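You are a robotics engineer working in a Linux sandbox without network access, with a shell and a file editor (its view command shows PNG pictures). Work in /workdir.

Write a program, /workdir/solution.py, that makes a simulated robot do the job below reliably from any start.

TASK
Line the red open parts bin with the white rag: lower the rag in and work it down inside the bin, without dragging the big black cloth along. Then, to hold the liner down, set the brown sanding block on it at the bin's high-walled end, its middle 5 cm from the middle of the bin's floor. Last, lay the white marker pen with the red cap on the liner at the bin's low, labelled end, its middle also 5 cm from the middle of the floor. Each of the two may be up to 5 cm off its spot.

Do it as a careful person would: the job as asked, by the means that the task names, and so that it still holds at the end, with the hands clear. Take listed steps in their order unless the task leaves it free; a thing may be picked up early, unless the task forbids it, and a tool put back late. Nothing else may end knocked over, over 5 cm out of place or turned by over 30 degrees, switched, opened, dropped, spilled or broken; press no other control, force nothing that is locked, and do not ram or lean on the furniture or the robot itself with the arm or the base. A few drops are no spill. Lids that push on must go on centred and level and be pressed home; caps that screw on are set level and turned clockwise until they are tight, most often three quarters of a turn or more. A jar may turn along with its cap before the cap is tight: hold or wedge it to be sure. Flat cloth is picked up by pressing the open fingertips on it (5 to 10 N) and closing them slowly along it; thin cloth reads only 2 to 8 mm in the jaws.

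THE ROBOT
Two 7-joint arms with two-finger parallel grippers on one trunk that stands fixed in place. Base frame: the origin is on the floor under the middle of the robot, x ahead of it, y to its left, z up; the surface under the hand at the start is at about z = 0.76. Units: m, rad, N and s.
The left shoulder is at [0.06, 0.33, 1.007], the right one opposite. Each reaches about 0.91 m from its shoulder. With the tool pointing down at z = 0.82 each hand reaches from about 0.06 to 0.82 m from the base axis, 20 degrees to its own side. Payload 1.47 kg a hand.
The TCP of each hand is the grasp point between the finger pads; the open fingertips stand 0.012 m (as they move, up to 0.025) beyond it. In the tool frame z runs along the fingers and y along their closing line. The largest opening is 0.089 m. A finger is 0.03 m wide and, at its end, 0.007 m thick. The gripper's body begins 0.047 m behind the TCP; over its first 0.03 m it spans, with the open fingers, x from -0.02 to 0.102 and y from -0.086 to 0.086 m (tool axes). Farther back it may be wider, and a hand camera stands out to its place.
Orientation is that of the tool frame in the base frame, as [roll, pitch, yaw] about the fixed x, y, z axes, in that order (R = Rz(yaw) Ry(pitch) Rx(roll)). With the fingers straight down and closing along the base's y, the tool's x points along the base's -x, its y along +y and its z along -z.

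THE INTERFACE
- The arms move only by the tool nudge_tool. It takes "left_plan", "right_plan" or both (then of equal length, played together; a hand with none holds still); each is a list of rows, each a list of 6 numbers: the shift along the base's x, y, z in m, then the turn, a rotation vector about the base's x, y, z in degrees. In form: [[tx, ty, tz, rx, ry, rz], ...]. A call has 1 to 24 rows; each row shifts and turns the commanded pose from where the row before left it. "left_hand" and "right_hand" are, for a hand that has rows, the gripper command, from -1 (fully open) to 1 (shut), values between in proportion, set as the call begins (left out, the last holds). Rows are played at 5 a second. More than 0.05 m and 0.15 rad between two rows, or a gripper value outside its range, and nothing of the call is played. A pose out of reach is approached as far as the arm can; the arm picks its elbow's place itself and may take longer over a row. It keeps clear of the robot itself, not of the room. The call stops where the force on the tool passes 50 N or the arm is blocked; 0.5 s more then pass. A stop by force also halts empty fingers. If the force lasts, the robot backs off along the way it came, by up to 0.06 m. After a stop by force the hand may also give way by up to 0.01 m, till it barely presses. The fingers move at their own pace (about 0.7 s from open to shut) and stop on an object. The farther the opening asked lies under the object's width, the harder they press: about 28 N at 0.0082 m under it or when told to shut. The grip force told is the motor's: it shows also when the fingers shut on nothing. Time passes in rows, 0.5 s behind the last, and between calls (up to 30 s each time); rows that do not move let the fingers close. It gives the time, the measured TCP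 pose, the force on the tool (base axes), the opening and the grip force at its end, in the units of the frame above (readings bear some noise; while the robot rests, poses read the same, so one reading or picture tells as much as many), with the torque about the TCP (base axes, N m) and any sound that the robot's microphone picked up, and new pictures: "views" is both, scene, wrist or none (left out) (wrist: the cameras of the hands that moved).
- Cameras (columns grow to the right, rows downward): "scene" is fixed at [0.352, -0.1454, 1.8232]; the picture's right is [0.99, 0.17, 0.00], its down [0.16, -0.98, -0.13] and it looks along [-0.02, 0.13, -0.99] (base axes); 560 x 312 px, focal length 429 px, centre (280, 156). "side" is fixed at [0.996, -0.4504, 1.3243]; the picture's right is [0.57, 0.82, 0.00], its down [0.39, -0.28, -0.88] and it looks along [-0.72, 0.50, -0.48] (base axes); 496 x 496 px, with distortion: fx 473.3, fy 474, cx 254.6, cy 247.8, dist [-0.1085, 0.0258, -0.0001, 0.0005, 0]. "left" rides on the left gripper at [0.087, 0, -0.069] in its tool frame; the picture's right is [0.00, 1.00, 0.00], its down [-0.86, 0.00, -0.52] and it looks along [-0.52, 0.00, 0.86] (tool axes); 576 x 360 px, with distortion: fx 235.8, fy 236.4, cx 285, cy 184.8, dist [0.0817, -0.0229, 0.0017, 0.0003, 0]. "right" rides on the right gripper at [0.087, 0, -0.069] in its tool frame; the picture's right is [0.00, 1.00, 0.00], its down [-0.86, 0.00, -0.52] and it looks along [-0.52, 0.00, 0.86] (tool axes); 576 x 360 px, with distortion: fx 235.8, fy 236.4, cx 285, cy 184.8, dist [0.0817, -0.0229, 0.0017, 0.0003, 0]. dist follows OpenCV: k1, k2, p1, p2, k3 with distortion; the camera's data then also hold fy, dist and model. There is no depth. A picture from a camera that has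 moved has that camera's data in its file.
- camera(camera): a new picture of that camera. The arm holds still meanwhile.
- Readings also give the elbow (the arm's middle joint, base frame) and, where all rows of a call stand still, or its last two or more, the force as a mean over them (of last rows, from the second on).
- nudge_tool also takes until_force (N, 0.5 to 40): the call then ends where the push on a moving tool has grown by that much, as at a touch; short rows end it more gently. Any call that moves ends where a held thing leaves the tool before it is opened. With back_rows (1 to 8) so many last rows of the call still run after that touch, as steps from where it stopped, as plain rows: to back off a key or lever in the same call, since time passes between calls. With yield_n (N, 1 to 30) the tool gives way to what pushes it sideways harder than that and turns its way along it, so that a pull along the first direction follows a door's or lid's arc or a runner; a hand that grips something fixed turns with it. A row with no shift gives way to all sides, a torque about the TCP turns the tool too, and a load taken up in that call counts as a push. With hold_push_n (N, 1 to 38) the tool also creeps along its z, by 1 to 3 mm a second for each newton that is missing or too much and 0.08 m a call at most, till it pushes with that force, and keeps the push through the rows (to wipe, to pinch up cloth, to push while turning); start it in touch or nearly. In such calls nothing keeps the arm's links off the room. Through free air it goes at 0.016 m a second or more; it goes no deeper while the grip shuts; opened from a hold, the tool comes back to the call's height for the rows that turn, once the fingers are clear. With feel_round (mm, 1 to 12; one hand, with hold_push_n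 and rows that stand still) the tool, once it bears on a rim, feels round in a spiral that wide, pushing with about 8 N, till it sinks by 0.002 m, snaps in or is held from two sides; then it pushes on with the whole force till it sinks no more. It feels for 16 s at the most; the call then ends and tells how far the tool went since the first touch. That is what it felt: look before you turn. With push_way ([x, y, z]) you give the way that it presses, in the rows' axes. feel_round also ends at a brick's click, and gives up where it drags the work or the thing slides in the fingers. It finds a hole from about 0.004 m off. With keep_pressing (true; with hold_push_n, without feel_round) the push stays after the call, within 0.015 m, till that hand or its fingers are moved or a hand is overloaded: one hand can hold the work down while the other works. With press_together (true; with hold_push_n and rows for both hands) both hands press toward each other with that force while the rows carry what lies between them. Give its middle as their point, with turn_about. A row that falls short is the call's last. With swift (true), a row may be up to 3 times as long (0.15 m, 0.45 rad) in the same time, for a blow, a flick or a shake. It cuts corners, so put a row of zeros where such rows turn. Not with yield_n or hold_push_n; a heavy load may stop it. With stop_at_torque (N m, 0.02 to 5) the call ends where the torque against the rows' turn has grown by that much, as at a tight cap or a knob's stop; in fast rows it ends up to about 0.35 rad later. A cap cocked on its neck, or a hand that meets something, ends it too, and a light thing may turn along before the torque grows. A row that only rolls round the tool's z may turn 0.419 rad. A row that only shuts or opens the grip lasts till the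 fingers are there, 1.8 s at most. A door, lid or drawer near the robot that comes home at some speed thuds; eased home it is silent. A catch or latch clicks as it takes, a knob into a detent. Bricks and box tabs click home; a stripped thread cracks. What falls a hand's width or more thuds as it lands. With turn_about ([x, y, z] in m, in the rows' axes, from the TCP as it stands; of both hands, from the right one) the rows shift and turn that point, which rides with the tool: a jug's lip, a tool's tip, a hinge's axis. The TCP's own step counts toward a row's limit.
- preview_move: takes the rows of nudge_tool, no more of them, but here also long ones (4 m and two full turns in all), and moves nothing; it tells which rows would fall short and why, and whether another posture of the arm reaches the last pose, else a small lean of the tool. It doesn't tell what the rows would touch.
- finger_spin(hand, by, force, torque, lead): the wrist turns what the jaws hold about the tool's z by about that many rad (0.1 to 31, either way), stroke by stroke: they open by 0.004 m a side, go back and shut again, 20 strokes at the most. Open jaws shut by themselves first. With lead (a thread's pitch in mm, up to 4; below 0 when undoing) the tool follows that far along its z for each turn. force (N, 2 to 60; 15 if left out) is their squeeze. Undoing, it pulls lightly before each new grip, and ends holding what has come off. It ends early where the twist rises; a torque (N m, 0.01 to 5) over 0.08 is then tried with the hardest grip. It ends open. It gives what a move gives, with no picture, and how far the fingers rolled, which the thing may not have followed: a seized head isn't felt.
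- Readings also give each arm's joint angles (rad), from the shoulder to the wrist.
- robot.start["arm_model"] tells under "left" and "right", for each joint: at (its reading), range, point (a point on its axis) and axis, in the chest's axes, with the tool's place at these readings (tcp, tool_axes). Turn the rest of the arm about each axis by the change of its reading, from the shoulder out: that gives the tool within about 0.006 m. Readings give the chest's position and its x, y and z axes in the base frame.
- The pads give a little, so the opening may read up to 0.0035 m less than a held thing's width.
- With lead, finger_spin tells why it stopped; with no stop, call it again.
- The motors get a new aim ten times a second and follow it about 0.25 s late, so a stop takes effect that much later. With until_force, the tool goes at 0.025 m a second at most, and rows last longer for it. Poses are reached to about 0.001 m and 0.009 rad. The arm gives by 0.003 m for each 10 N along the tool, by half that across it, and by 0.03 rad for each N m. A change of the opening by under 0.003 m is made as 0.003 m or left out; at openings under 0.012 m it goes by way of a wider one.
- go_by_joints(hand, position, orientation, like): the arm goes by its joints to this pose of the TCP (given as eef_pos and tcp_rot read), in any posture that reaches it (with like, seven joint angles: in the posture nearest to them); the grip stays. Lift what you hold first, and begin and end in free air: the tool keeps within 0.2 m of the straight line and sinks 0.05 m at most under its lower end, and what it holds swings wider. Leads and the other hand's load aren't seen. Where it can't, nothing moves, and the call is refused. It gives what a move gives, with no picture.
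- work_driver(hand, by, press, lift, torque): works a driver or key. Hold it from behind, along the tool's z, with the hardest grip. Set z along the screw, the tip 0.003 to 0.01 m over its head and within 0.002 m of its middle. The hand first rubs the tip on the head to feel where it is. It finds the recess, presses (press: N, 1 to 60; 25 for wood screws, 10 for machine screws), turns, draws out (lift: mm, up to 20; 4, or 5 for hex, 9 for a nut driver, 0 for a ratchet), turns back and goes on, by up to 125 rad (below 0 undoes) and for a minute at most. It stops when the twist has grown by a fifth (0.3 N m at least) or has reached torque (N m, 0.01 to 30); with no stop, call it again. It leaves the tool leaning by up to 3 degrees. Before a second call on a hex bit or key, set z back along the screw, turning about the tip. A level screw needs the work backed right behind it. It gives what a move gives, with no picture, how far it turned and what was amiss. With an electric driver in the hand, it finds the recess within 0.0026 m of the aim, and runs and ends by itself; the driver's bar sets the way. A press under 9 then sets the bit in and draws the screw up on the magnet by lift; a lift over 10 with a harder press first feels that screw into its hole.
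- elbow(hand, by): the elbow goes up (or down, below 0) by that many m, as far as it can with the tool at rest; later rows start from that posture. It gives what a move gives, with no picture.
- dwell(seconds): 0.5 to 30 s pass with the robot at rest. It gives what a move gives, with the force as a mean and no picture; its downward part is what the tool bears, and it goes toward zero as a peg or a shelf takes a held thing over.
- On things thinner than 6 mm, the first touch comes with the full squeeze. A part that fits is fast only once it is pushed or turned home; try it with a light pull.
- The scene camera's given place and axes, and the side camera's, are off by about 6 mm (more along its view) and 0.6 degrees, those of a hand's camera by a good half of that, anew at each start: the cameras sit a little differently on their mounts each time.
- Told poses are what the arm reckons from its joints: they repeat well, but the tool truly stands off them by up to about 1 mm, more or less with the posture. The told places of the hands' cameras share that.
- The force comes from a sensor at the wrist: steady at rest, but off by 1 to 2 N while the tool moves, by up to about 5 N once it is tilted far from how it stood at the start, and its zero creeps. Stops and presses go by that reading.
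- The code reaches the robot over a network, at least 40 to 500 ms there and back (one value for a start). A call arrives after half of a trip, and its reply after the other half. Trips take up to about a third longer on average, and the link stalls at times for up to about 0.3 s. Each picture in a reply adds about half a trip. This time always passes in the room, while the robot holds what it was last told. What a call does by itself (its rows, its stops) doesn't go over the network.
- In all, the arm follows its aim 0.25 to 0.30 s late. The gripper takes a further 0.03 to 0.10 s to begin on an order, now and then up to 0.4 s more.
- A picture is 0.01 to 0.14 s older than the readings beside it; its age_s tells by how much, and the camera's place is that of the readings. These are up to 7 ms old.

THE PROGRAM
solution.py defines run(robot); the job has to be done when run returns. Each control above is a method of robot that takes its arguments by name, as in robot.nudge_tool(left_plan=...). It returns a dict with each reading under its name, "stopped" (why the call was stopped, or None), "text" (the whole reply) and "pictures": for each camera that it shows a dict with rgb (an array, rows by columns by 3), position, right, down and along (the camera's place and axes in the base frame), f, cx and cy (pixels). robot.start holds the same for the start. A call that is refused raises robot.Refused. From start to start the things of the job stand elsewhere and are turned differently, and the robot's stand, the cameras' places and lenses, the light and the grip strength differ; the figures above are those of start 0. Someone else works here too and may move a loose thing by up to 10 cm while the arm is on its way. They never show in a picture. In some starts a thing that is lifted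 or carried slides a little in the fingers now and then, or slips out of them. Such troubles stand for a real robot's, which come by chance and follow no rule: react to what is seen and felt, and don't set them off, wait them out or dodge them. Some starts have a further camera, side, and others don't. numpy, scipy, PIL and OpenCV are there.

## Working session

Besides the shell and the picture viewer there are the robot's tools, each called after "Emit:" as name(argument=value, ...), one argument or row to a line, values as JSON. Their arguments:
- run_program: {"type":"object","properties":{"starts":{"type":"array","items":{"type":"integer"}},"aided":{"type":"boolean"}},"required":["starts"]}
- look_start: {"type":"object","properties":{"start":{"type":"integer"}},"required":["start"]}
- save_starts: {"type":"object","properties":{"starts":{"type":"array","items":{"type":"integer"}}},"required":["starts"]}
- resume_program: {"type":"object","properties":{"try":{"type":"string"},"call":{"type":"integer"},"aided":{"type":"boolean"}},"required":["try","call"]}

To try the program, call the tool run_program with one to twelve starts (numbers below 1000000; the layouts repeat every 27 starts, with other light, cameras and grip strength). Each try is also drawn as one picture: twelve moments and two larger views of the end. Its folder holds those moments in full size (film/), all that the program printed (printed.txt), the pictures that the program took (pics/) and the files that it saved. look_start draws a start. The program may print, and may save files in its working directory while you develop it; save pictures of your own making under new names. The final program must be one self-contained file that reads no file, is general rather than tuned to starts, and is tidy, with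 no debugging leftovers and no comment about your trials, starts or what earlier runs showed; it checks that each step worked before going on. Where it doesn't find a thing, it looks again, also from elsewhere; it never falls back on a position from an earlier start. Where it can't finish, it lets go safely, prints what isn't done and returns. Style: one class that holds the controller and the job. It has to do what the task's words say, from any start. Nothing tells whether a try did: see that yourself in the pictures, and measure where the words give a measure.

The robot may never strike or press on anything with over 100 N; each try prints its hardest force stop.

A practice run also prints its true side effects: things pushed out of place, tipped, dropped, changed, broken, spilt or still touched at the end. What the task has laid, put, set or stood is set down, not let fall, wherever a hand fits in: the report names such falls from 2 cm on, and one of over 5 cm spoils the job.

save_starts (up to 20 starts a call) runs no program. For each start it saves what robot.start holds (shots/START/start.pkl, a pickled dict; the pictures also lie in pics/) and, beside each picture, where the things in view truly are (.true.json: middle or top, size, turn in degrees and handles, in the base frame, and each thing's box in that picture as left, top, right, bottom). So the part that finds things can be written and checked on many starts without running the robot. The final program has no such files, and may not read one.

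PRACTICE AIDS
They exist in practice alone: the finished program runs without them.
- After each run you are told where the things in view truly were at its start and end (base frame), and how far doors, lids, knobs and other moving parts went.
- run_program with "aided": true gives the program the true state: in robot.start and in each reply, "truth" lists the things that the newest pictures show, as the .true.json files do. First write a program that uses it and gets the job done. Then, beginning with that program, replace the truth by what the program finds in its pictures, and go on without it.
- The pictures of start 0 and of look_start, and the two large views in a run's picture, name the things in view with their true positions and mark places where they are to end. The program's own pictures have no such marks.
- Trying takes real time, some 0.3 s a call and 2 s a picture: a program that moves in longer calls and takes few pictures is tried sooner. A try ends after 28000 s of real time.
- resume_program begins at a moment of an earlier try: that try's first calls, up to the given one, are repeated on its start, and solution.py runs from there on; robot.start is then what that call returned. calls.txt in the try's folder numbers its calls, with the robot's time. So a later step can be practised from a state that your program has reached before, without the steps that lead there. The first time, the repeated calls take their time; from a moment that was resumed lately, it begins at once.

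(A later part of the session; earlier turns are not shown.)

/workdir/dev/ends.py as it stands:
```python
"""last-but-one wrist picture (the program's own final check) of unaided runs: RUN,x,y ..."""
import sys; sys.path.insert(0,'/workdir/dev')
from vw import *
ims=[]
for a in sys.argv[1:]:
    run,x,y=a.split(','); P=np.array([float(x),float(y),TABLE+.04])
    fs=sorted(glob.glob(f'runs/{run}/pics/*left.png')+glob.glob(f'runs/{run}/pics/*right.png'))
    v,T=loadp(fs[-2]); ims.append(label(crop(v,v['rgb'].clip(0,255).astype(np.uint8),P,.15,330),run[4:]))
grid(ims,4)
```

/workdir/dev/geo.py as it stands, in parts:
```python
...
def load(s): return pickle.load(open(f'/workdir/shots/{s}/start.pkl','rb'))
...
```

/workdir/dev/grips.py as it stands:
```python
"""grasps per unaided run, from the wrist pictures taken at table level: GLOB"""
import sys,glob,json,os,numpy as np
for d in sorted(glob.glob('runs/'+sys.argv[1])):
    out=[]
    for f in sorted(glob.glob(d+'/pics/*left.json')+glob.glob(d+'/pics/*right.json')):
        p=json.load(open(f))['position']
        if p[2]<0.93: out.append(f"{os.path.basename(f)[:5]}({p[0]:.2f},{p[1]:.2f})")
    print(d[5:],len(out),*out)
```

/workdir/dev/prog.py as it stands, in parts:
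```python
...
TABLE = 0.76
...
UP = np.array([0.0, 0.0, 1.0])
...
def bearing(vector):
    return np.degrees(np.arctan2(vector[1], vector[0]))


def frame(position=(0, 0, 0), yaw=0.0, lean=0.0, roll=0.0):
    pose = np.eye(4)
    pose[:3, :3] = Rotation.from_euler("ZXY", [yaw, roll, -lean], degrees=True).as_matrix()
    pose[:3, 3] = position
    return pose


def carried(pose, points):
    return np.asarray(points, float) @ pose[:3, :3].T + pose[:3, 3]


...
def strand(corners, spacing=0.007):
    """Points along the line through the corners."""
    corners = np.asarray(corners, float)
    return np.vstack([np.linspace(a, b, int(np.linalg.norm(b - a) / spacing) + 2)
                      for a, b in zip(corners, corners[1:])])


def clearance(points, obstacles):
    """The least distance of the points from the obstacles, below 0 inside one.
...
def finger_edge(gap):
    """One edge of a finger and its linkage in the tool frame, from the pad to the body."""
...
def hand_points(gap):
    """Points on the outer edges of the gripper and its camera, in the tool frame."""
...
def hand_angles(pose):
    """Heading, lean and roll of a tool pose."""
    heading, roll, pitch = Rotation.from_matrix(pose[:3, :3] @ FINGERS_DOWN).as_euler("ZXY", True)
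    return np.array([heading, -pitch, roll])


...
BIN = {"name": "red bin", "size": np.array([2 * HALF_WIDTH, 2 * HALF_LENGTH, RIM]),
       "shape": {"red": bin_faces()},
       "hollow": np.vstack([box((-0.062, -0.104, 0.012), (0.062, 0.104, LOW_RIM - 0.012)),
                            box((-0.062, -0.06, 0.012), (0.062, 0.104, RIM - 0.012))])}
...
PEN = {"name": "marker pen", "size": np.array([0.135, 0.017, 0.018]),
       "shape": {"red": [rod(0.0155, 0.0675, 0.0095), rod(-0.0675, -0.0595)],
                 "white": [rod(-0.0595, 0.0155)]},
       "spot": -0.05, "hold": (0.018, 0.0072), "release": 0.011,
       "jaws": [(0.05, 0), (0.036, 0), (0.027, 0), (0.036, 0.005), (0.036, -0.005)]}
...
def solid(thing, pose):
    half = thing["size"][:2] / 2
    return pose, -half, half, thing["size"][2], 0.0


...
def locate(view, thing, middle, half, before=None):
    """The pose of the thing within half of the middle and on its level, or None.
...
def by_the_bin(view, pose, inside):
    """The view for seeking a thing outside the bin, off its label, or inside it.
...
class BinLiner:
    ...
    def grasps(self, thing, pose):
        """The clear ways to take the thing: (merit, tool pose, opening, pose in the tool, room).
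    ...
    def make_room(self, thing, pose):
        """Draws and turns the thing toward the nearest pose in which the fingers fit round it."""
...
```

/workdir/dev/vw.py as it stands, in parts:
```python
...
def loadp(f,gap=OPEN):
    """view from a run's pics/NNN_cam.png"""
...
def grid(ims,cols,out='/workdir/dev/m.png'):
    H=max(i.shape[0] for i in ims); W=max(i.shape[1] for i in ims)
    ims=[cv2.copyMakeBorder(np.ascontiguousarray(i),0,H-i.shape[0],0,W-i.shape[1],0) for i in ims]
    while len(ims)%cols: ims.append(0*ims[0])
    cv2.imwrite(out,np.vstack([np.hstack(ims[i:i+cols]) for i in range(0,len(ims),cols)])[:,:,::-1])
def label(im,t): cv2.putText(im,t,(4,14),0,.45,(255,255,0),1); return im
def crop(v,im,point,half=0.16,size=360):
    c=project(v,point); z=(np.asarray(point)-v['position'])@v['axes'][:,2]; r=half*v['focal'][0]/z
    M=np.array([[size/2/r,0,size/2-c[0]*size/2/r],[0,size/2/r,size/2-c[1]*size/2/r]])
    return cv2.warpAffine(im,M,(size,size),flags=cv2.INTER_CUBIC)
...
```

Emit:
run_program(
  starts=[118,119,120,121,122,123,124,125,126,127,128,129],
)

```text
start 118: the program ran to its end; ended at 294 s after 136 calls; force stops 0; side effects: none; picture: runs/038_start118/film.png
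truly, at the start (base frame, m): white rag middle [0.778, -0.085, 0.771], its own corners [[0.621, -0.084, 0.762], [0.7, -0.143, 0.761], [0.952, -0.166, 0.761], [0.835, 0.019, 0.761]], 90% lying open; red parts bin middle [0.452, -0.1, 0.822], turned 169.0 degrees; sanding block middle [0.49, -0.408, 0.775], turned -147.0 degrees; reject bin top [0.452, -0.1, 0.764], turned 169.0 degrees; marker pen middle [0.421, 0.145, 0.769], turned -147.0 degrees
truly, at the end (base frame, m): white rag middle [0.457, -0.139, 0.782], its own corners [[0.468, -0.196, 0.788], [0.406, -0.185, 0.816], [0.417, 0.019, 0.791], [0.508, -0.113, 0.781]], 60% lying open; red parts bin middle [0.452, -0.1, 0.823], turned 169.0 degrees; sanding block middle [0.45, -0.14, 0.788], turned 124.0 degrees; reject bin top [0.452, -0.1, 0.764], turned 169.0 degrees; marker pen middle [0.469, -0.05, 0.776], turned -52.0 degrees; sander lever middle [0.68, -0.471, 0.867], turned to -11.0 degrees (shut -11.0, open 1.0)
truly, parts that move: sander lever turns from -11 (shut) to 1 (open) degrees: -11 at the start, -11 to -11 on the way, -11 at the end; sander pad turns from 0 (shut) to 360 (open) degrees: -0 at the start, -0 to -0 on the way, -0 at the end; blow gun trigger turns from 0 (shut) to 15 (open) degrees: -0 at the start, -0 to -0 on the way, -0 at the end
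The sanding block is set down 0.9 cm from its spot.
The marker pen is set down 0.8 cm from its spot.
The job is done. The liner covers 91 % of the bin's floor.

start 119: the program ran to its end; ended at 264 s after 144 calls; force stops 0; side effects: none; picture: runs/038_start119/film.png
truly, at the start (base frame, m): white rag middle [0.728, -0.035, 0.771], its own corners [[0.571, -0.034, 0.762], [0.65, -0.093, 0.761], [0.902, -0.116, 0.761], [0.785, 0.069, 0.761]], 90% lying open; red parts bin middle [0.397, 0.092, 0.822], turned 2.0 degrees; sanding block middle [0.549, -0.236, 0.775], turned 20.0 degrees; reject bin top [0.397, 0.092, 0.764], turned 2.0 degrees; marker pen middle [0.463, 0.301, 0.769], turned -85.0 degrees
truly, at the end (base frame, m): white rag middle [0.384, 0.134, 0.79], its own corners [[0.388, 0.171, 0.863], [0.432, 0.205, 0.797], [0.466, -0.013, 0.805], [0.35, 0.08, 0.827]], 61% lying open; red parts bin middle [0.397, 0.092, 0.823], turned 2.0 degrees; sanding block middle [0.401, 0.138, 0.784], turned 44.0 degrees; reject bin top [0.397, 0.092, 0.764], turned 2.0 degrees; marker pen middle [0.395, 0.045, 0.775], turned -131.0 degrees; sander lever middle [0.63, -0.421, 0.867], turned to -11.0 degrees (shut -11.0, open 1.0); air sander middle [0.63, -0.434, 0.818], turned -90.0 degrees
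truly, parts that move: sander lever turns from -11 (shut) to 1 (open) degrees: -11 at the start, -11 to -11 on the way, -11 at the end; sander pad turns from 0 (shut) to 360 (open) degrees: -0 at the start, -0 to -0 on the way, -0 at the end; blow gun trigger turns from 0 (shut) to 15 (open) degrees: -0 at the start, -0 to -0 on the way, -0 at the end
The sanding block is set down 0.5 cm from its spot.
The marker pen is set down 0.6 cm from its spot.
The job is done. The liner covers 93 % of the bin's floor.

start 120: the program ran to its end; ended at 280 s after 152 calls; force stops 0; side effects: none; picture: runs/038_start120/film.png
truly, at the start (base frame, m): white rag middle [0.728, -0.035, 0.771], its own corners [[0.571, -0.034, 0.762], [0.65, -0.093, 0.761], [0.902, -0.116, 0.761], [0.785, 0.069, 0.761]], 90% lying open; red parts bin middle [0.326, -0.002, 0.822], turned -87.0 degrees; sanding block middle [0.44, -0.198, 0.775], turned 69.0 degrees; reject bin top [0.326, -0.002, 0.764], turned -87.0 degrees; marker pen middle [0.29, 0.186, 0.769], turned -28.0 degrees
truly, at the end (base frame, m): white rag middle [0.363, -0.003, 0.779], its own corners [[0.415, 0.029, 0.773], [0.417, -0.044, 0.8], [0.217, -0.067, 0.809], [0.32, 0.063, 0.791]], 57% lying open; red parts bin middle [0.326, -0.002, 0.823], turned -87.0 degrees; sanding block middle [0.369, 0.003, 0.786], turned 51.0 degrees; reject bin top [0.326, -0.002, 0.764], turned -87.0 degrees; marker pen middle [0.279, -0.012, 0.775], turned -135.0 degrees; sander lever middle [0.63, -0.421, 0.867], turned to -11.0 degrees (shut -11.0, open 1.0)
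truly, parts that move: sander lever turns from -11 (shut) to 1 (open) degrees: -11 at the start, -11 to -11 on the way, -11 at the end; sander pad turns from 0 (shut) to 360 (open) degrees: -0 at the start, -0 to -0 on the way, -0 at the end
The sanding block is set down 0.7 cm from its spot.
The marker pen is set down 1.0 cm from its spot.
The job is done. The liner covers 87 % of the bin's floor.

start 121: the program ran to its end; ended at 286 s after 144 calls; force stops 0; side effects: none; picture: runs/038_start121/film.png
truly, at the start (base frame, m): white rag middle [0.728, 0.015, 0.771], its own corners [[0.571, 0.016, 0.762], [0.65, -0.043, 0.761], [0.902, -0.066, 0.761], [0.785, 0.119, 0.761]], 90% lying open; red parts bin middle [0.311, 0.038, 0.822], turned 23.0 degrees; sanding block middle [0.416, -0.194, 0.775], turned 51.0 degrees; reject bin top [0.311, 0.038, 0.764], turned 23.0 degrees; marker pen middle [0.37, 0.311, 0.769], turned 117.0 degrees
truly, at the end (base frame, m): white rag middle [0.3, 0.068, 0.782], its own corners [[0.293, 0.116, 0.852], [0.326, 0.159, 0.785], [0.396, -0.037, 0.823], [0.247, 0.014, 0.773]], 60% lying open; red parts bin middle [0.311, 0.038, 0.823], turned 23.0 degrees; sanding block middle [0.302, 0.076, 0.784], turned 66.0 degrees; reject bin top [0.311, 0.038, 0.764], turned 23.0 degrees; marker pen middle [0.342, -0.006, 0.774], turned 67.0 degrees; sander lever middle [0.63, -0.371, 0.867], turned to -11.0 degrees (shut -11.0, open 1.0)
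truly, parts that move: sander lever turns from -11 (shut) to 1 (open) degrees: -11 at the start, -11 to -11 on the way, -11 at the end; sander pad turns from 0 (shut) to 360 (open) degrees: -0 at the start, -0 to -0 on the way, -0 at the end
The sanding block is set down 1.1 cm from its spot.
The marker pen is set down 1.1 cm from its spot.
The job is done. The liner covers 92 % of the bin's floor.

start 122: the program ran to its end; ended at 240 s after 124 calls; force stops 0; side effects: none; picture: runs/038_start122/film.png
truly, at the start (base frame, m): white rag middle [0.778, 0.015, 0.771], its own corners [[0.621, 0.016, 0.762], [0.7, -0.043, 0.761], [0.952, -0.066, 0.761], [0.835, 0.119, 0.761]], 90% lying open; red parts bin middle [0.452, 0.032, 0.822], turned -71.0 degrees; sanding block middle [0.477, -0.159, 0.775], turned 84.0 degrees; reject bin top [0.452, 0.032, 0.764], turned -71.0 degrees; marker pen middle [0.379, 0.34, 0.769], turned -113.0 degrees
truly, at the end (base frame, m): white rag middle [0.489, 0.054, 0.783], its own corners [[0.54, 0.088, 0.786], [0.556, 0.028, 0.814], [0.367, -0.066, 0.792], [0.447, 0.08, 0.817]], 59% lying open; red parts bin middle [0.452, 0.032, 0.823], turned -71.0 degrees; sanding block middle [0.49, 0.049, 0.782], turned 66.0 degrees; reject bin top [0.452, 0.032, 0.764], turned -71.0 degrees; marker pen middle [0.403, 0.011, 0.775], turned -116.0 degrees
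truly, parts that move: sander lever turns from -11 (shut) to 1 (open) degrees: -11 at the start, -11 to -11 on the way, -11 at the end; sander pad turns from 0 (shut) to 360 (open) degrees: -0 at the start, -0 to -0 on the way, -0 at the end
The sanding block is set down 1.0 cm from its spot.
The marker pen is set down 0.5 cm from its spot.
The job is done. The liner covers 91 % of the bin's floor.

start 123: the program ran to its end; ended at 291 s after 123 calls; force stops 0; side effects: none; picture: runs/038_start123/film.png
truly, at the start (base frame, m): white rag middle [0.678, -0.085, 0.771], its own corners [[0.521, -0.084, 0.762], [0.6, -0.143, 0.761], [0.852, -0.166, 0.761], [0.735, 0.019, 0.761]], 90% lying open; red parts bin middle [0.352, -0.118, 0.822], turned -175.0 degrees; sanding block middle [0.38, -0.364, 0.775], turned 56.0 degrees; reject bin top [0.352, -0.118, 0.764], turned -175.0 degrees; marker pen middle [0.214, 0.101, 0.769], turned 46.0 degrees; sander lever middle [0.58, -0.471, 0.867], turned to -11.0 degrees (shut -11.0, open 1.0); air sander middle [0.58, -0.484, 0.818], turned -90.0 degrees
truly, at the end (base frame, m): white rag middle [0.369, -0.156, 0.78], its own corners [[0.372, -0.215, 0.781], [0.324, -0.21, 0.81], [0.284, -0.012, 0.784], [0.399, -0.132, 0.802]], 59% lying open; red parts bin middle [0.352, -0.118, 0.823], turned -175.0 degrees; sanding block middle [0.361, -0.161, 0.783], turned -38.0 degrees; reject bin top [0.352, -0.118, 0.764], turned -175.0 degrees; marker pen middle [0.354, -0.064, 0.775], turned -37.0 degrees; sander lever middle [0.58, -0.471, 0.867], turned to -11.0 degrees (shut -11.0, open 1.0); air sander middle [0.58, -0.484, 0.818], turned -90.0 degrees; sander pad middle [0.58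, -0.46, 0.768], turned to -0.0 degrees (shut 0.0, open 360.0); used P240 sanding disc middle [0.58, -0.46, 0.76], turned -90.0 degrees
truly, parts that move: sander lever turns from -11 (shut) to 1 (open) degrees: -11 at the start, -11 to -11 on the way, -11 at the end; sander pad turns from 0 (shut) to 360 (open) degrees: -0 at the start, -0 to -0 on the way, -0 at the end; blow gun trigger turns from 0 (shut) to 15 (open) degrees: -0 at the start, -0 to -0 on the way, -0 at the end
The sanding block is set down 0.9 cm from its spot.
The marker pen is set down 0.9 cm from its spot.
The job is done. The liner covers 94 % of the bin's floor.

start 124: the program ran to its end; ended at 322 s after 143 calls; force stops 0; side effects: none; picture: runs/038_start124/film.png
truly, at the start (base frame, m): white rag middle [0.678, -0.085, 0.771], its own corners [[0.521, -0.084, 0.762], [0.6, -0.143, 0.761], [0.852, -0.166, 0.761], [0.735, 0.019, 0.761]], 90% lying open; red parts bin middle [0.291, -0.059, 0.822], turned 62.0 degrees; sanding block middle [0.498, -0.244, 0.775], turned 112.0 degrees; reject bin top [0.291, -0.059, 0.764], turned 62.0 degrees; marker pen middle [0.238, 0.191, 0.769], turned 80.0 degrees; sander lever middle [0.58, -0.471, 0.867], turned to -11.0 degrees (shut -11.0, open 1.0); air sander middle [0.58, -0.484, 0.818], turned -90.0 degrees; sander pad middle [0.58, -0.46, 0.768], turned to -0.0 degrees (shut 0.0, open 360.0)
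truly, at the end (base frame, m): white rag middle [0.251, -0.048, 0.789], its own corners [[0.202, -0.037, 0.858], [0.21, 0.026, 0.799], [0.408, -0.043, 0.824], [0.29, -0.111, 0.819]], 59% lying open; red parts bin middle [0.291, -0.059, 0.823], turned 62.0 degrees; sanding block middle [0.259, -0.033, 0.783], turned 105.0 degrees; reject bin top [0.291, -0.059, 0.764], turned 62.0 degrees; marker pen middle [0.332, -0.09, 0.775], turned -69.0 degrees; sander lever middle [0.58, -0.471, 0.867], turned to -11.0 degrees (shut -11.0, open 1.0); air sander middle [0.58, -0.484, 0.818], turned -90.0 degrees; sander pad middle [0.58, -0.46, 0.768], turned to -0.0 degrees (shut 0.0, open 360.0); used P240 sanding disc middle [0.58, -0.46, 0.76], turned -90.0 degrees
truly, parts that move: sander lever turns from -11 (shut) to 1 (open) degrees: -11 at the start, -11 to -11 on the way, -11 at the end; sander pad turns from 0 (shut) to 360 (open) degrees: -0 at the start, -0 to -0 on the way, -0 at the end
The sanding block is set down 1.2 cm from its spot.
The marker pen is set down 0.8 cm from its spot.
The job is done. The liner covers 93 % of the bin's floor.

start 125: the program ran to its end; ended at 400 s after 201 calls; force stops 0; side effects: none; picture: runs/038_start125/film.png
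truly, at the start (base frame, m): white rag middle [0.728, -0.035, 0.771], its own corners [[0.571, -0.034, 0.762], [0.65, -0.093, 0.761], [0.902, -0.116, 0.761], [0.785, 0.069, 0.761]], 90% lying open; red parts bin middle [0.404, -0.046, 0.822], turned -138.0 degrees; sanding block middle [0.437, -0.279, 0.775], turned -71.0 degrees; reject bin top [0.404, -0.046, 0.764], turned -138.0 degrees; marker pen middle [0.333, 0.122, 0.769], turned 2.0 degrees
truly, at the end (base frame, m): white rag middle [0.428, -0.063, 0.774], its own corners [[0.461, -0.076, 0.771], [0.452, -0.143, 0.796], [0.281, -0.008, 0.813], [0.432, -0.006, 0.793]], 61% lying open; red parts bin middle [0.403, -0.048, 0.823], turned -137.0 degrees; sanding block middle [0.438, -0.077, 0.786], turned -179.0 degrees; reject bin top [0.403, -0.048, 0.764], turned -137.0 degrees; marker pen middle [0.375, -0.004, 0.776], turned 179.0 degrees; sander lever middle [0.63, -0.421, 0.867], turned to -11.0 degrees (shut -11.0, open 1.0)
truly, parts that move: sander lever turns from -11 (shut) to 1 (open) degrees: -11 at the start, -11 to -11 on the way, -11 at the end; sander pad turns from 0 (shut) to 360 (open) degrees: -0 at the start, -0 to -0 on the way, -0 at the end
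The sanding block is set down 0.9 cm from its spot.
The marker pen is set down 1.0 cm from its spot.
The job is done. The liner covers 93 % of the bin's floor.

start 126: the program ran to its end; ended at 278 s after 146 calls; force stops 0; side effects: none; picture: runs/038_start126/film.png
truly, at the start (base frame, m): white rag middle [0.728, -0.035, 0.771], its own corners [[0.571, -0.034, 0.762], [0.65, -0.093, 0.761], [0.902, -0.116, 0.761], [0.785, 0.069, 0.761]], 90% lying open; red parts bin middle [0.327, -0.006, 0.822], turned 79.0 degrees; sanding block middle [0.346, -0.328, 0.775], turned 48.0 degrees; reject bin top [0.327, -0.006, 0.764], turned 79.0 degrees; marker pen middle [0.257, 0.219, 0.769], turned 100.0 degrees
truly, at the end (base frame, m): white rag middle [0.301, -0.005, 0.779], its own corners [[0.252, -0.031, 0.825], [0.223, 0.045, 0.786], [0.449, 0.04, 0.829], [0.356, -0.056, 0.801]], 62% lying open; red parts bin middle [0.327, -0.006, 0.823], turned 79.0 degrees; sanding block middle [0.288, 0.005, 0.783], turned 122.0 degrees; reject bin top [0.327, -0.006, 0.764], turned 79.0 degrees; marker pen middle [0.377, -0.022, 0.775], turned 127.0 degrees; sander lever middle [0.63, -0.421, 0.867], turned to -11.0 degrees (shut -11.0, open 1.0); air sander middle [0.63, -0.434, 0.818], turned -90.0 degrees
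truly, parts that move: sander lever turns from -11 (shut) to 1 (open) degrees: -11 at the start, -11 to -11 on the way, -11 at the end; sander pad turns from 0 (shut) to 360 (open) degrees: -0 at the start, -0 to -0 on the way, -0 at the end; blow gun trigger turns from 0 (shut) to 15 (open) degrees: -0 at the start, -0 to -0 on the way, -0 at the end
The sanding block is set down 0.9 cm from its spot.
The marker pen is set down 0.7 cm from its spot.
The job is done. The liner covers 92 % of the bin's floor.

start 127: the program ran to its end; ended at 301 s after 143 calls; force stops 0; side effects: none; picture: runs/038_start127/film.png
truly, at the start (base frame, m): white rag middle [0.728, -0.085, 0.771], its own corners [[0.571, -0.084, 0.762], [0.65, -0.143, 0.761], [0.902, -0.166, 0.761], [0.785, 0.019, 0.761]], 90% lying open; red parts bin middle [0.363, -0.071, 0.822], turned -111.0 degrees; sanding block middle [0.658, -0.256, 0.775], turned 130.0 degrees; reject bin top [0.363, -0.071, 0.764], turned -111.0 degrees; marker pen middle [0.356, 0.193, 0.769], turned 68.0 degrees
truly, at the end (base frame, m): white rag middle [0.402, -0.079, 0.785], its own corners [[0.424, -0.088, 0.84], [0.441, -0.162, 0.787], [0.24, -0.077, 0.804], [0.382, -0.029, 0.822]], 61% lying open; red parts bin middle [0.363, -0.071, 0.823], turned -111.0 degrees; sanding block middle [0.401, -0.089, 0.783], turned 109.0 degrees; reject bin top [0.363, -0.071, 0.764], turned -111.0 degrees; marker pen middle [0.309, -0.063, 0.775], turned -68.0 degrees; sander lever middle [0.63, -0.471, 0.867], turned to -11.0 degrees (shut -11.0, open 1.0); air sander middle [0.63, -0.484, 0.818], turned -90.0 degrees
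truly, parts that move: sander lever turns from -11 (shut) to 1 (open) degrees: -11 at the start, -11 to -11 on the way, -11 at the end; sander pad turns from 0 (shut) to 360 (open) degrees: -0 at the start, -0 to -0 on the way, -0 at the end; blow gun trigger turns from 0 (shut) to 15 (open) degrees: -0 at the start, -0 to -0 on the way, -0 at the end
The sanding block is set down 1.0 cm from its spot.
The marker pen is set down 1.3 cm from its spot.
The job is done. The liner covers 94 % of the bin's floor.

start 128: the program ran to its end; ended at 297 s after 140 calls; force stops 0; side effects: none; picture: runs/038_start128/film.png
truly, at the start (base frame, m): white rag middle [0.728, 0.015, 0.771], its own corners [[0.571, 0.016, 0.762], [0.65, -0.043, 0.761], [0.902, -0.066, 0.761], [0.785, 0.119, 0.761]], 90% lying open; red parts bin middle [0.384, 0.134, 0.822], turned -161.0 degrees; sanding block middle [0.547, -0.207, 0.775], turned 146.0 degrees; reject bin top [0.384, 0.134, 0.764], turned -161.0 degrees; marker pen middle [0.427, 0.371, 0.769], turned -148.0 degrees; sander lever middle [0.63, -0.371, 0.867], turned to -11.0 degrees (shut -11.0, open 1.0)
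truly, at the end (base frame, m): white rag middle [0.401, 0.104, 0.781], its own corners [[0.447, 0.078, 0.81], [0.39, 0.026, 0.81], [0.284, 0.217, 0.816], [0.421, 0.169, 0.806]], 61% lying open; red parts bin middle [0.384, 0.134, 0.823], turned -161.0 degrees; sanding block middle [0.399, 0.097, 0.782], turned 152.0 degrees; reject bin top [0.384, 0.134, 0.764], turned -161.0 degrees; marker pen middle [0.378, 0.183, 0.774], turned 150.0 degrees; sander lever middle [0.63, -0.371, 0.867], turned to -11.0 degrees (shut -11.0, open 1.0)
truly, parts that move: sander lever turns from -11 (shut) to 1 (open) degrees: -11 at the start, -11 to -11 on the way, -11 at the end; sander pad turns from 0 (shut) to 360 (open) degrees: -0 at the start, -0 to -0 on the way, -0 at the end; blow gun trigger turns from 0 (shut) to 15 (open) degrees: -0 at the start, -0 to -0 on the way, -0 at the end
The sanding block is set down 1.1 cm from its spot.
The marker pen is set down 0.9 cm from its spot.
The job is done. The liner covers 94 % of the bin's floor.

start 129: the program ran to its end; ended at 233 s after 122 calls; force stops 0; side effects: none; picture: runs/038_start129/film.png
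truly, at the start (base frame, m): white rag middle [0.728, -0.035, 0.771], its own corners [[0.571, -0.034, 0.762], [0.65, -0.093, 0.761], [0.902, -0.116, 0.761], [0.785, 0.069, 0.761]], 90% lying open; red parts bin middle [0.348, -0.014, 0.822], turned -31.0 degrees; sanding block middle [0.636, -0.25, 0.775], turned 160.0 degrees; reject bin top [0.348, -0.014, 0.764], turned -31.0 degrees; marker pen middle [0.327, 0.233, 0.769], turned 77.0 degrees; sanded steel tube middle [0.679, 0.337, 0.778], turned -13.0 degrees
truly, at the end (base frame, m): white rag middle [0.359, 0.023, 0.789], its own corners [[0.387, 0.072, 0.868], [0.436, 0.063, 0.794], [0.354, -0.141, 0.809], [0.297, -0.009, 0.825]], 61% lying open; red parts bin middle [0.348, -0.014, 0.823], turned -31.0 degrees; sanding block middle [0.373, 0.017, 0.783], turned -168.0 degrees; reject bin top [0.348, -0.014, 0.764], turned -31.0 degrees; marker pen middle [0.33, -0.067, 0.776], turned 14.0 degrees; sander lever middle [0.63, -0.421, 0.867], turned to -11.0 degrees (shut -11.0, open 1.0)
truly, parts that move: sander lever turns from -11 (shut) to 1 (open) degrees: -11 at the start, -11 to -11 on the way, -11 at the end; sander pad turns from 0 (shut) to 360 (open) degrees: -0 at the start, -0 to -0 on the way, -0 at the end; blow gun trigger turns from 0 (shut) to 15 (open) degrees: -0 at the start, -0 to -0 on the way, -0 at the end
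The sanding block is set down 0.8 cm from its spot.
The marker pen is set down 1.0 cm from its spot.
The job is done. The liner covers 93 % of the bin's floor.
```

```bash
cd /workdir; cmp solution.py dev/prog.py && echo same; python3 - <<'EOF'
import numpy as np
D={118:((.452,-.1),169,(.45,-.14),(.469,-.05),[[0.468,-0.196,0.788],[0.406,-0.185,0.816],[0.417,0.019,0.791],[0.508,-0.113,0.781]]),
119:((.397,.092),2,(.401,.138),(.395,.045),[[0.388,0.171,0.863],[0.432,0.205,0.797],[0.466,-0.013,0.805],[0.35,0.08,0.827]]),
120:((.326,-.002),-87,(.369,.003),(.279,-.012),[[0.415,0.029,0.773],[0.417,-0.044,0.8],[0.217,-0.067,0.809],[0.32,0.063,0.791]]),
121:((.311,.038),23,(.302,.076),(.342,-.006),[[0.293,0.116,0.852],[0.326,0.159,0.785],[0.396,-0.037,0.823],[0.247,0.014,0.773]]),
122:((.452,.032),-71,(.49,.049),(.403,.011),[[0.54,0.088,0.786],[0.556,0.028,0.814],[0.367,-0.066,0.792],[0.447,0.08,0.817]]),
123:((.352,-.118),-175,(.361,-.161),(.354,-.064),[[0.372,-0.215,0.781],[0.324,-0.21,0.81],[0.284,-0.012,0.784],[0.399,-0.132,0.802]]),
124:((.291,-.059),62,(.259,-.033),(.332,-.09),[[0.202,-0.037,0.858],[0.21,0.026,0.799],[0.408,-0.043,0.824],[0.29,-0.111,0.819]]),
125:((.403,-.048),-137,(.438,-.077),(.375,-.004),[[0.461,-0.076,0.771],[0.452,-0.143,0.796],[0.281,-0.008,0.813],[0.432,-0.006,0.793]]),
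126:((.327,-.006),79,(.288,.005),(.377,-.022),[[0.252,-0.031,0.825],[0.223,0.045,0.786],[0.449,0.04,0.829],[0.356,-0.056,0.801]]),
127:((.363,-.071),-111,(.401,-.089),(.309,-.063),[[0.424,-0.088,0.84],[0.441,-0.162,0.787],[0.24,-0.077,0.804],[0.382,-0.029,0.822]]),
128:((.384,.134),-161,(.399,.097),(.378,.183),[[0.447,0.078,0.81],[0.39,0.026,0.81],[0.284,0.217,0.816],[0.421,0.169,0.806]]),
129:((.348,-.014),-31,(.373,.017),(.33,-.067),[[0.387,0.072,0.868],[0.436,0.063,0.794],[0.354,-0.141,0.809],[0.297,-0.009,0.825]])}
for k,(b,y,bl,pn,c) in D.items():
    a=np.radians(y); U=np.array([np.cos(a),np.sin(a)]); V=np.array([-U[1],U[0]]); b=np.array(b)
    loc=np.array([[(np.array(p[:2])-b)@U,(np.array(p[:2])-b)@V,p[2]-.76] for p in c])
    print(k,'block off %.1f cm'%(100*np.linalg.norm(bl-b-.05*V)),'pen off %.1f cm'%(100*np.linalg.norm(pn-b+.05*V)),'rag corners max|u| %.3f max|v| %.3f top %.3f low-end corner h %.3f'%(abs(loc[:,0]).max(),abs(loc[:,1]).max(),loc[:,2].max(),loc[2,2]))
open('/tmp/args','w').write(' '.join(f'038_start{k},{v[0][0]},{v[0][1]}' for k,v in D.items()))
EOF
python3 dev/ends.py $(cat /tmp/args); python3 dev/grips.py '038_*' | cut -c1-200
```

```text
same
118 block off 1.2 cm pen off 0.8 cm rag corners max|u| 0.057 max|v| 0.110 top 0.056 low-end corner h 0.031
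119 block off 0.7 cm pen off 0.5 cm rag corners max|u| 0.065 max|v| 0.112 top 0.103 low-end corner h 0.045
120 block off 0.7 cm pen off 0.8 cm rag corners max|u| 0.065 max|v| 0.112 top 0.049 low-end corner h 0.049
121 block off 1.3 cm pen off 1.2 cm rag corners max|u| 0.068 max|v| 0.106 top 0.092 low-end corner h 0.063
122 block off 0.9 cm pen off 0.5 cm rag corners max|u| 0.065 max|v| 0.112 top 0.057 low-end corner h 0.032
123 block off 0.8 cm pen off 0.8 cm rag corners max|u| 0.059 max|v| 0.112 top 0.050 low-end corner h 0.024
124 block off 1.2 cm pen off 0.8 cm rag corners max|u| 0.069 max|v| 0.111 top 0.098 low-end corner h 0.064
125 block off 0.8 cm pen off 1.0 cm rag corners max|u| 0.062 max|v| 0.112 top 0.053 low-end corner h 0.053
126 block off 1.0 cm pen off 0.7 cm rag corners max|u| 0.068 max|v| 0.112 top 0.069 low-end corner h 0.069
127 block off 0.9 cm pen off 1.2 cm rag corners max|u| 0.057 max|v| 0.113 top 0.080 low-end corner h 0.044
128 block off 1.0 cm pen off 1.0 cm rag corners max|u| 0.068 max|v| 0.111 top 0.056 low-end corner h 0.056
129 block off 1.2 cm pen off 1.3 cm rag corners max|u| 0.071 max|v| 0.111 top 0.108 low-end corner h 0.049
038_start118 3 089_r(0.55,-0.37) 104_r(0.55,-0.36) 143_l(0.36,0.11)
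038_start119 3 089_r(0.62,-0.21) 108_r(0.59,-0.13) 148_l(0.47,0.23)
038_start120 3 108_r(0.47,-0.13) 146_l(0.35,0.15) 160_l(0.36,0.15)
038_start121 3 099_r(0.46,-0.14) 138_l(0.34,0.37) 151_l(0.34,0.37)
038_start122 2 087_r(0.48,-0.09) 128_l(0.35,0.28)
038_start123 2 090_r(0.42,-0.30) 130_l(0.26,0.15)
038_start124 2 110_r(0.55,-0.14) 150_l(0.24,0.26)
038_start125 2 100_r(0.41,-0.21) 213_l(0.35,0.12)
038_start126 2 114_r(0.40,-0.37) 152_l(0.27,0.15)
038_start127 2 113_r(0.70,-0.31) 151_l(0.38,0.26)
038_start128 2 118_r(0.61,-0.25) 148_l(0.48,0.41)
038_start129 2 087_r(0.70,-0.28) 125_l(0.34,0.30)
```

View /workdir/dev/m.png

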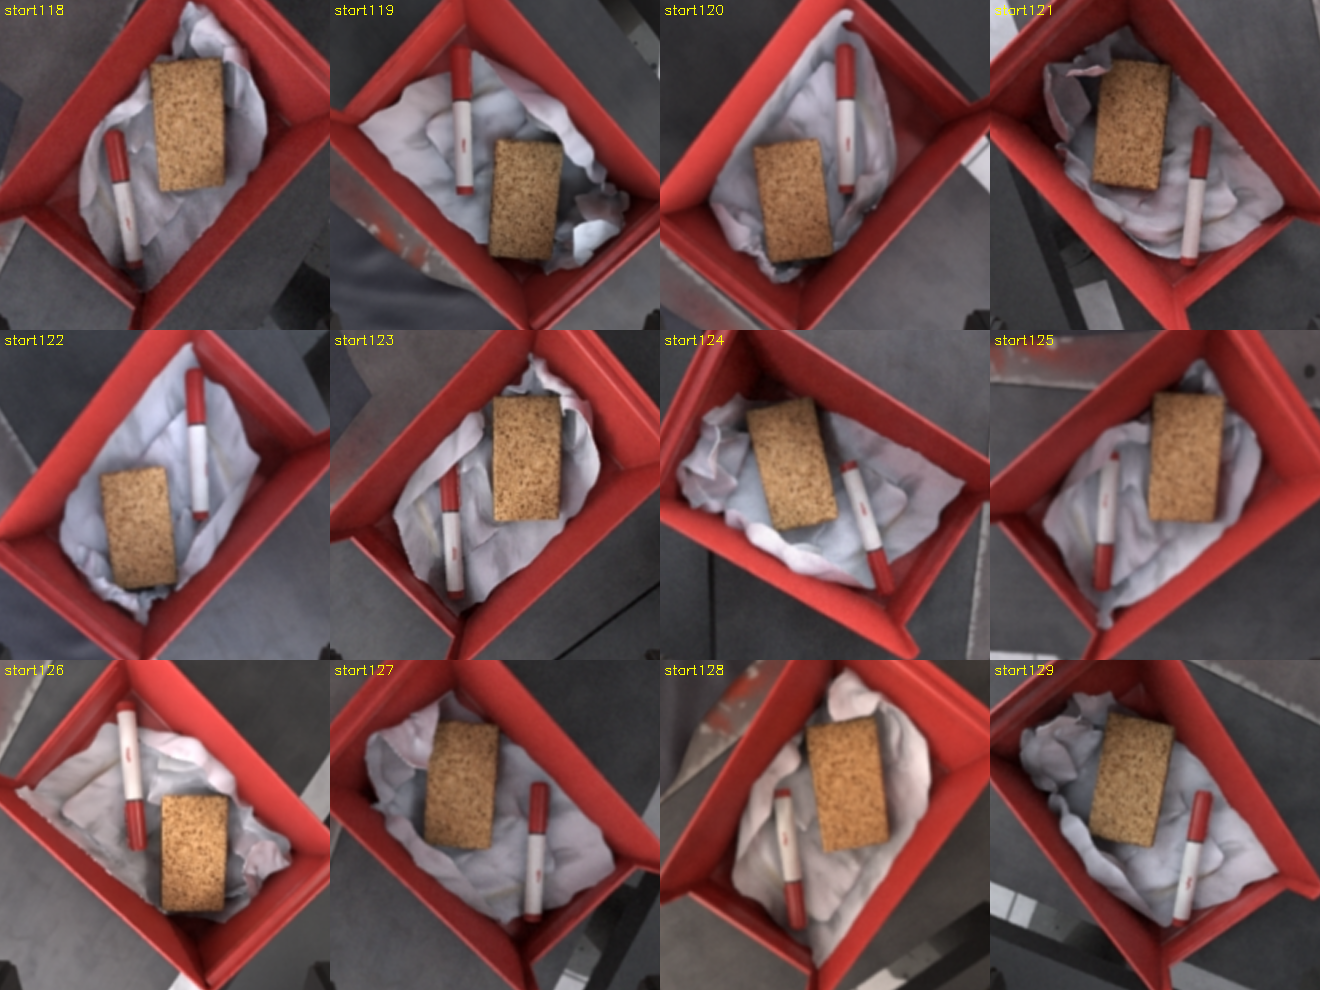

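View /workdir/runs/038_start125/film.png

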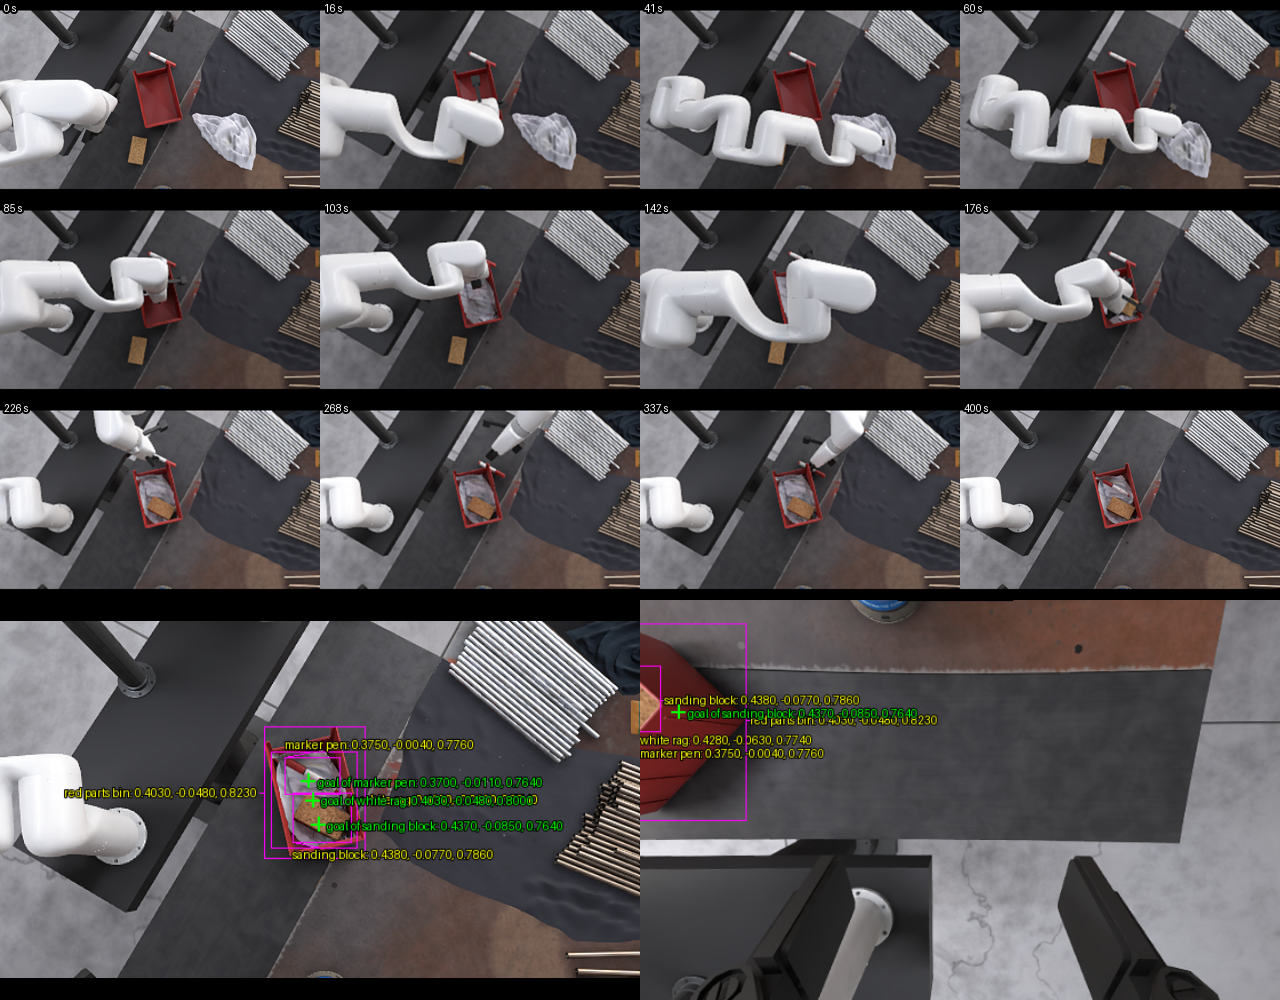

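```bash
cd /workdir; python3 - <<'EOF'
import sys; sys.path.insert(0,'dev')
from vw import *
import json
ims=[]
P=np.array([.35,.11,TABLE+.01])
for f in sorted(glob.glob('runs/038_start125/pics/*left.png')):
    n=int(os.path.basename(f)[:3])
    if 120<n<214:
        v,T=loadp(f)
        if np.linalg.norm(v['position'][:2]-P[:2])<.14: ims.append(label(crop(v,v['rgb'].clip(0,255).astype(np.uint8),P,.13,250),f'{n} z{v["position"][2]:.2f}'))
grid(ims,6,'dev/m.png'); print(len(ims))
ims=[]
for run,hand,lo,hi in (('038_start118','right',84,105),('038_start119','right',84,109),('038_start120','left',141,161),('038_start121','left',133,152)):
    fs=[f for f in sorted(glob.glob(f'runs/{run}/pics/*{hand}.png')) if lo<=int(os.path.basename(f)[:3])<=hi]
    row=[]
    for f in fs[:7]:
        z=json.load(open(f[:-4]+'.json'))['position'][2]
        row.append(label(cv2.resize(cv2.imread(f)[:,:,::-1].copy(),(224,140),interpolation=cv2.INTER_AREA),f'{run[9:]} {os.path.basename(f)[:3]} z{z:.2f}'))
    while len(row)%7: row.append(0*row[0])
    ims+=row
grid(ims,7,'dev/m2.png')
EOF
grep -v preview runs/038_start125/calls.txt | awk '$2>200 && $2<375{printf "%s:%s%s ",$1,$2,substr($4,1,1)}' | cut -c1-1200
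```

```text
13
96:201.2n 97:201.5c 98:202.8c 99:207.7n 101:212.9n 102:213.2c 104:219.8n 105:221.0n 106:221.3c 107:222.5c 109:225.6n 110:225.8c 112:229.2n 113:229.5c 114:231.7n 115:238.7n 117:241.6n 118:243.2n 119:243.5c 121:245.7n 122:245.9c 124:254.2n 125:256.4n 126:259.5n 127:261.1n 129:263.6n 130:263.8c 132:268.2n 133:271.3n 134:272.9n 136:275.4n 137:275.7c 139:280.2n 140:283.8n 141:285.4n 143:287.9n 144:288.1c 146:292.7n 147:295.8n 148:297.4n 150:299.9n 151:300.2c 153:305.1n 154:308.7n 155:310.5n 157:313.0n 158:313.2c 160:318.0n 161:321.1n 162:322.8n 164:325.2n 165:325.5c 167:330.3n 168:337.4n 169:339.8n 170:342.4n 172:344.7n 173:345.0c 175:347.4n 176:347.6c 177:349.4n 178:356.5n 179:358.2n 180:358.4c 181:361.6n 183:367.9n 184:369.2n 185:369.4c 187:373.1n 
```

View /workdir/dev/m.png

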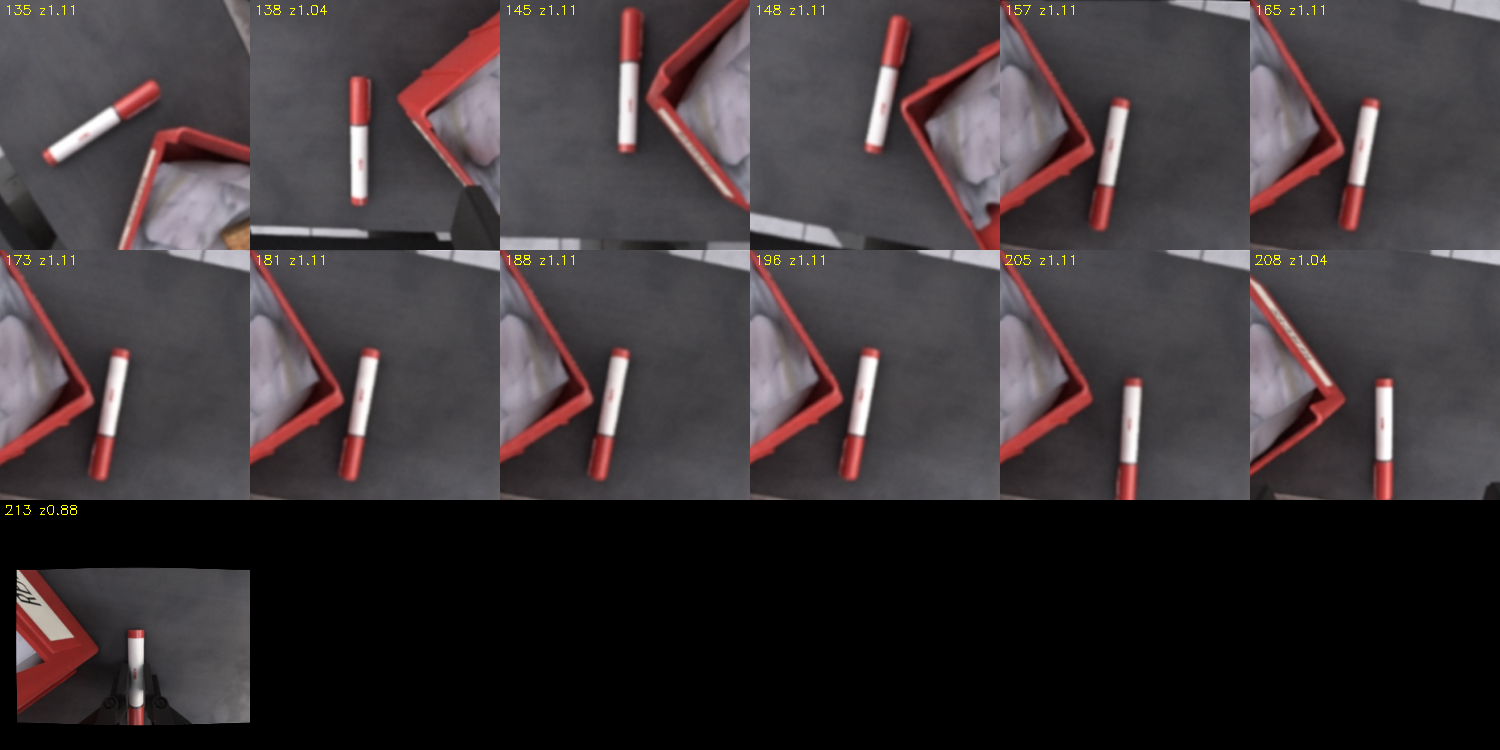

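View /workdir/dev/m2.png

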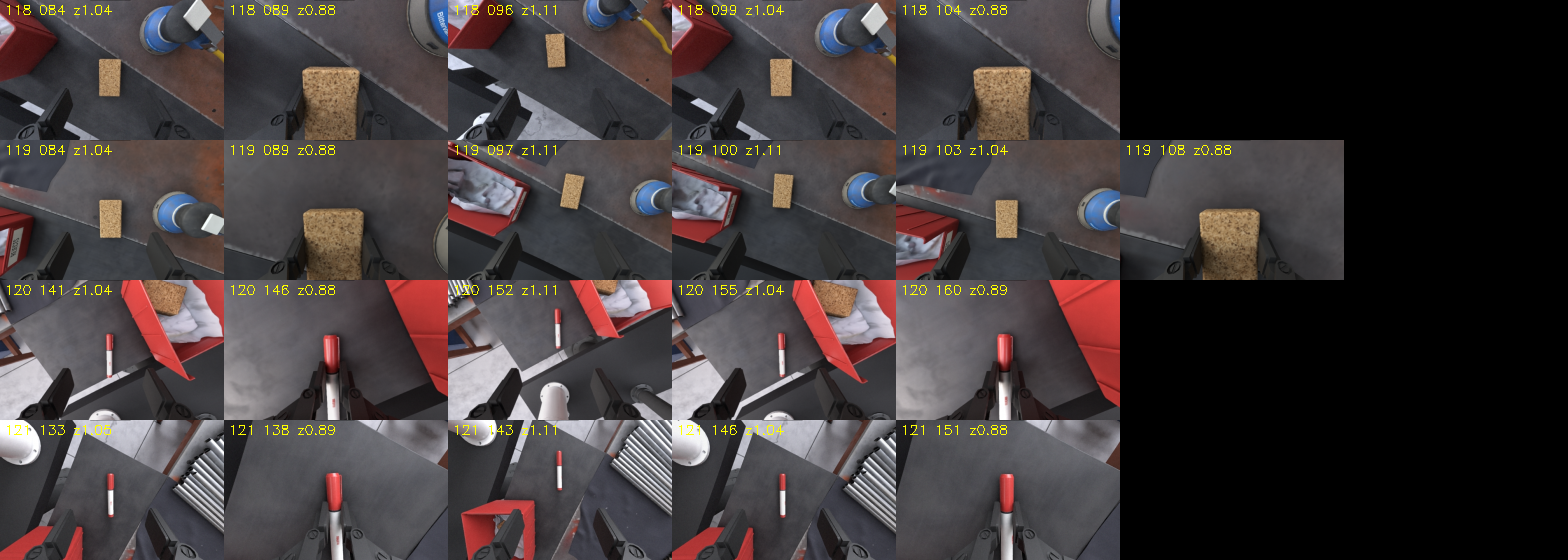

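```bash
cd /workdir; cat > /tmp/t_corner.py <<'EOF'
import sys; sys.path.insert(0,'/workdir/dev')
from vw import *
v,T=loadp('runs/038_start125/pics/157_left.png')
B=frame((.404,-.046,TABLE),-138)
P=locate(by_the_bin(v,B,False),PEN,(.38,.11,TABLE),.2); print('pen',P[:3,3].round(3),round(bearing(P[:3,0])))
def dense(gap):
    body=np.array([(0.02, 0.0, -0.047), (0.02, 0.05, -0.047), (0.027, 0.05, -0.09), (0.034, 0.04, -0.155)])
    q=np.vstack([strand(finger_edge(gap),.002),strand(body,.002)])
    h=np.vstack([q*(s,1,1) for s in np.linspace(-1,1,21)]); return np.vstack([h,h*(1,-1,1),prog.hand_points(gap)])
class R: start={'left_eef_pos':T[:3,3],'left_tcp_rot':Rotation.from_matrix(T[:3,:3]).as_euler('xyz')}
class J(BinLiner):
    def reaches(s,g): return True
    def descend(s,tool,force,beyond=0,gap=None):
        ob=[solid(BIN,B)]
        print('press',hand_angles(tool).round(),'gap',gap,'room by model %.4f'%clearance(carried(tool,prog.hand_points(gap)),ob),'with faces %.4f'%clearance(carried(tool,dense(gap)),ob),
              'first touch at +%.3f'%max([h for h in np.arange(0,.15,.005) if clearance(carried(frame(h*UP)@tool,dense(gap)),ob)<0],default=0)); return 1
    def rise(s): return True
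j=J(R); j.poses={BIN['name']:B,PEN['name']:P}
print('grasps',len(j.grasps(PEN,P))); import time; t=time.time(); j.make_room(PEN,P); print(round(time.time()-t,1),'s')
EOF
python3 /tmp/t_corner.py
```

```text
pen [0.394 0.101 0.76 ] 0
grasps 0
press [-180.   20.   35.] gap 0.004 room by model 0.0025 with faces -0.0057 first touch at +0.095
0.4 s
```

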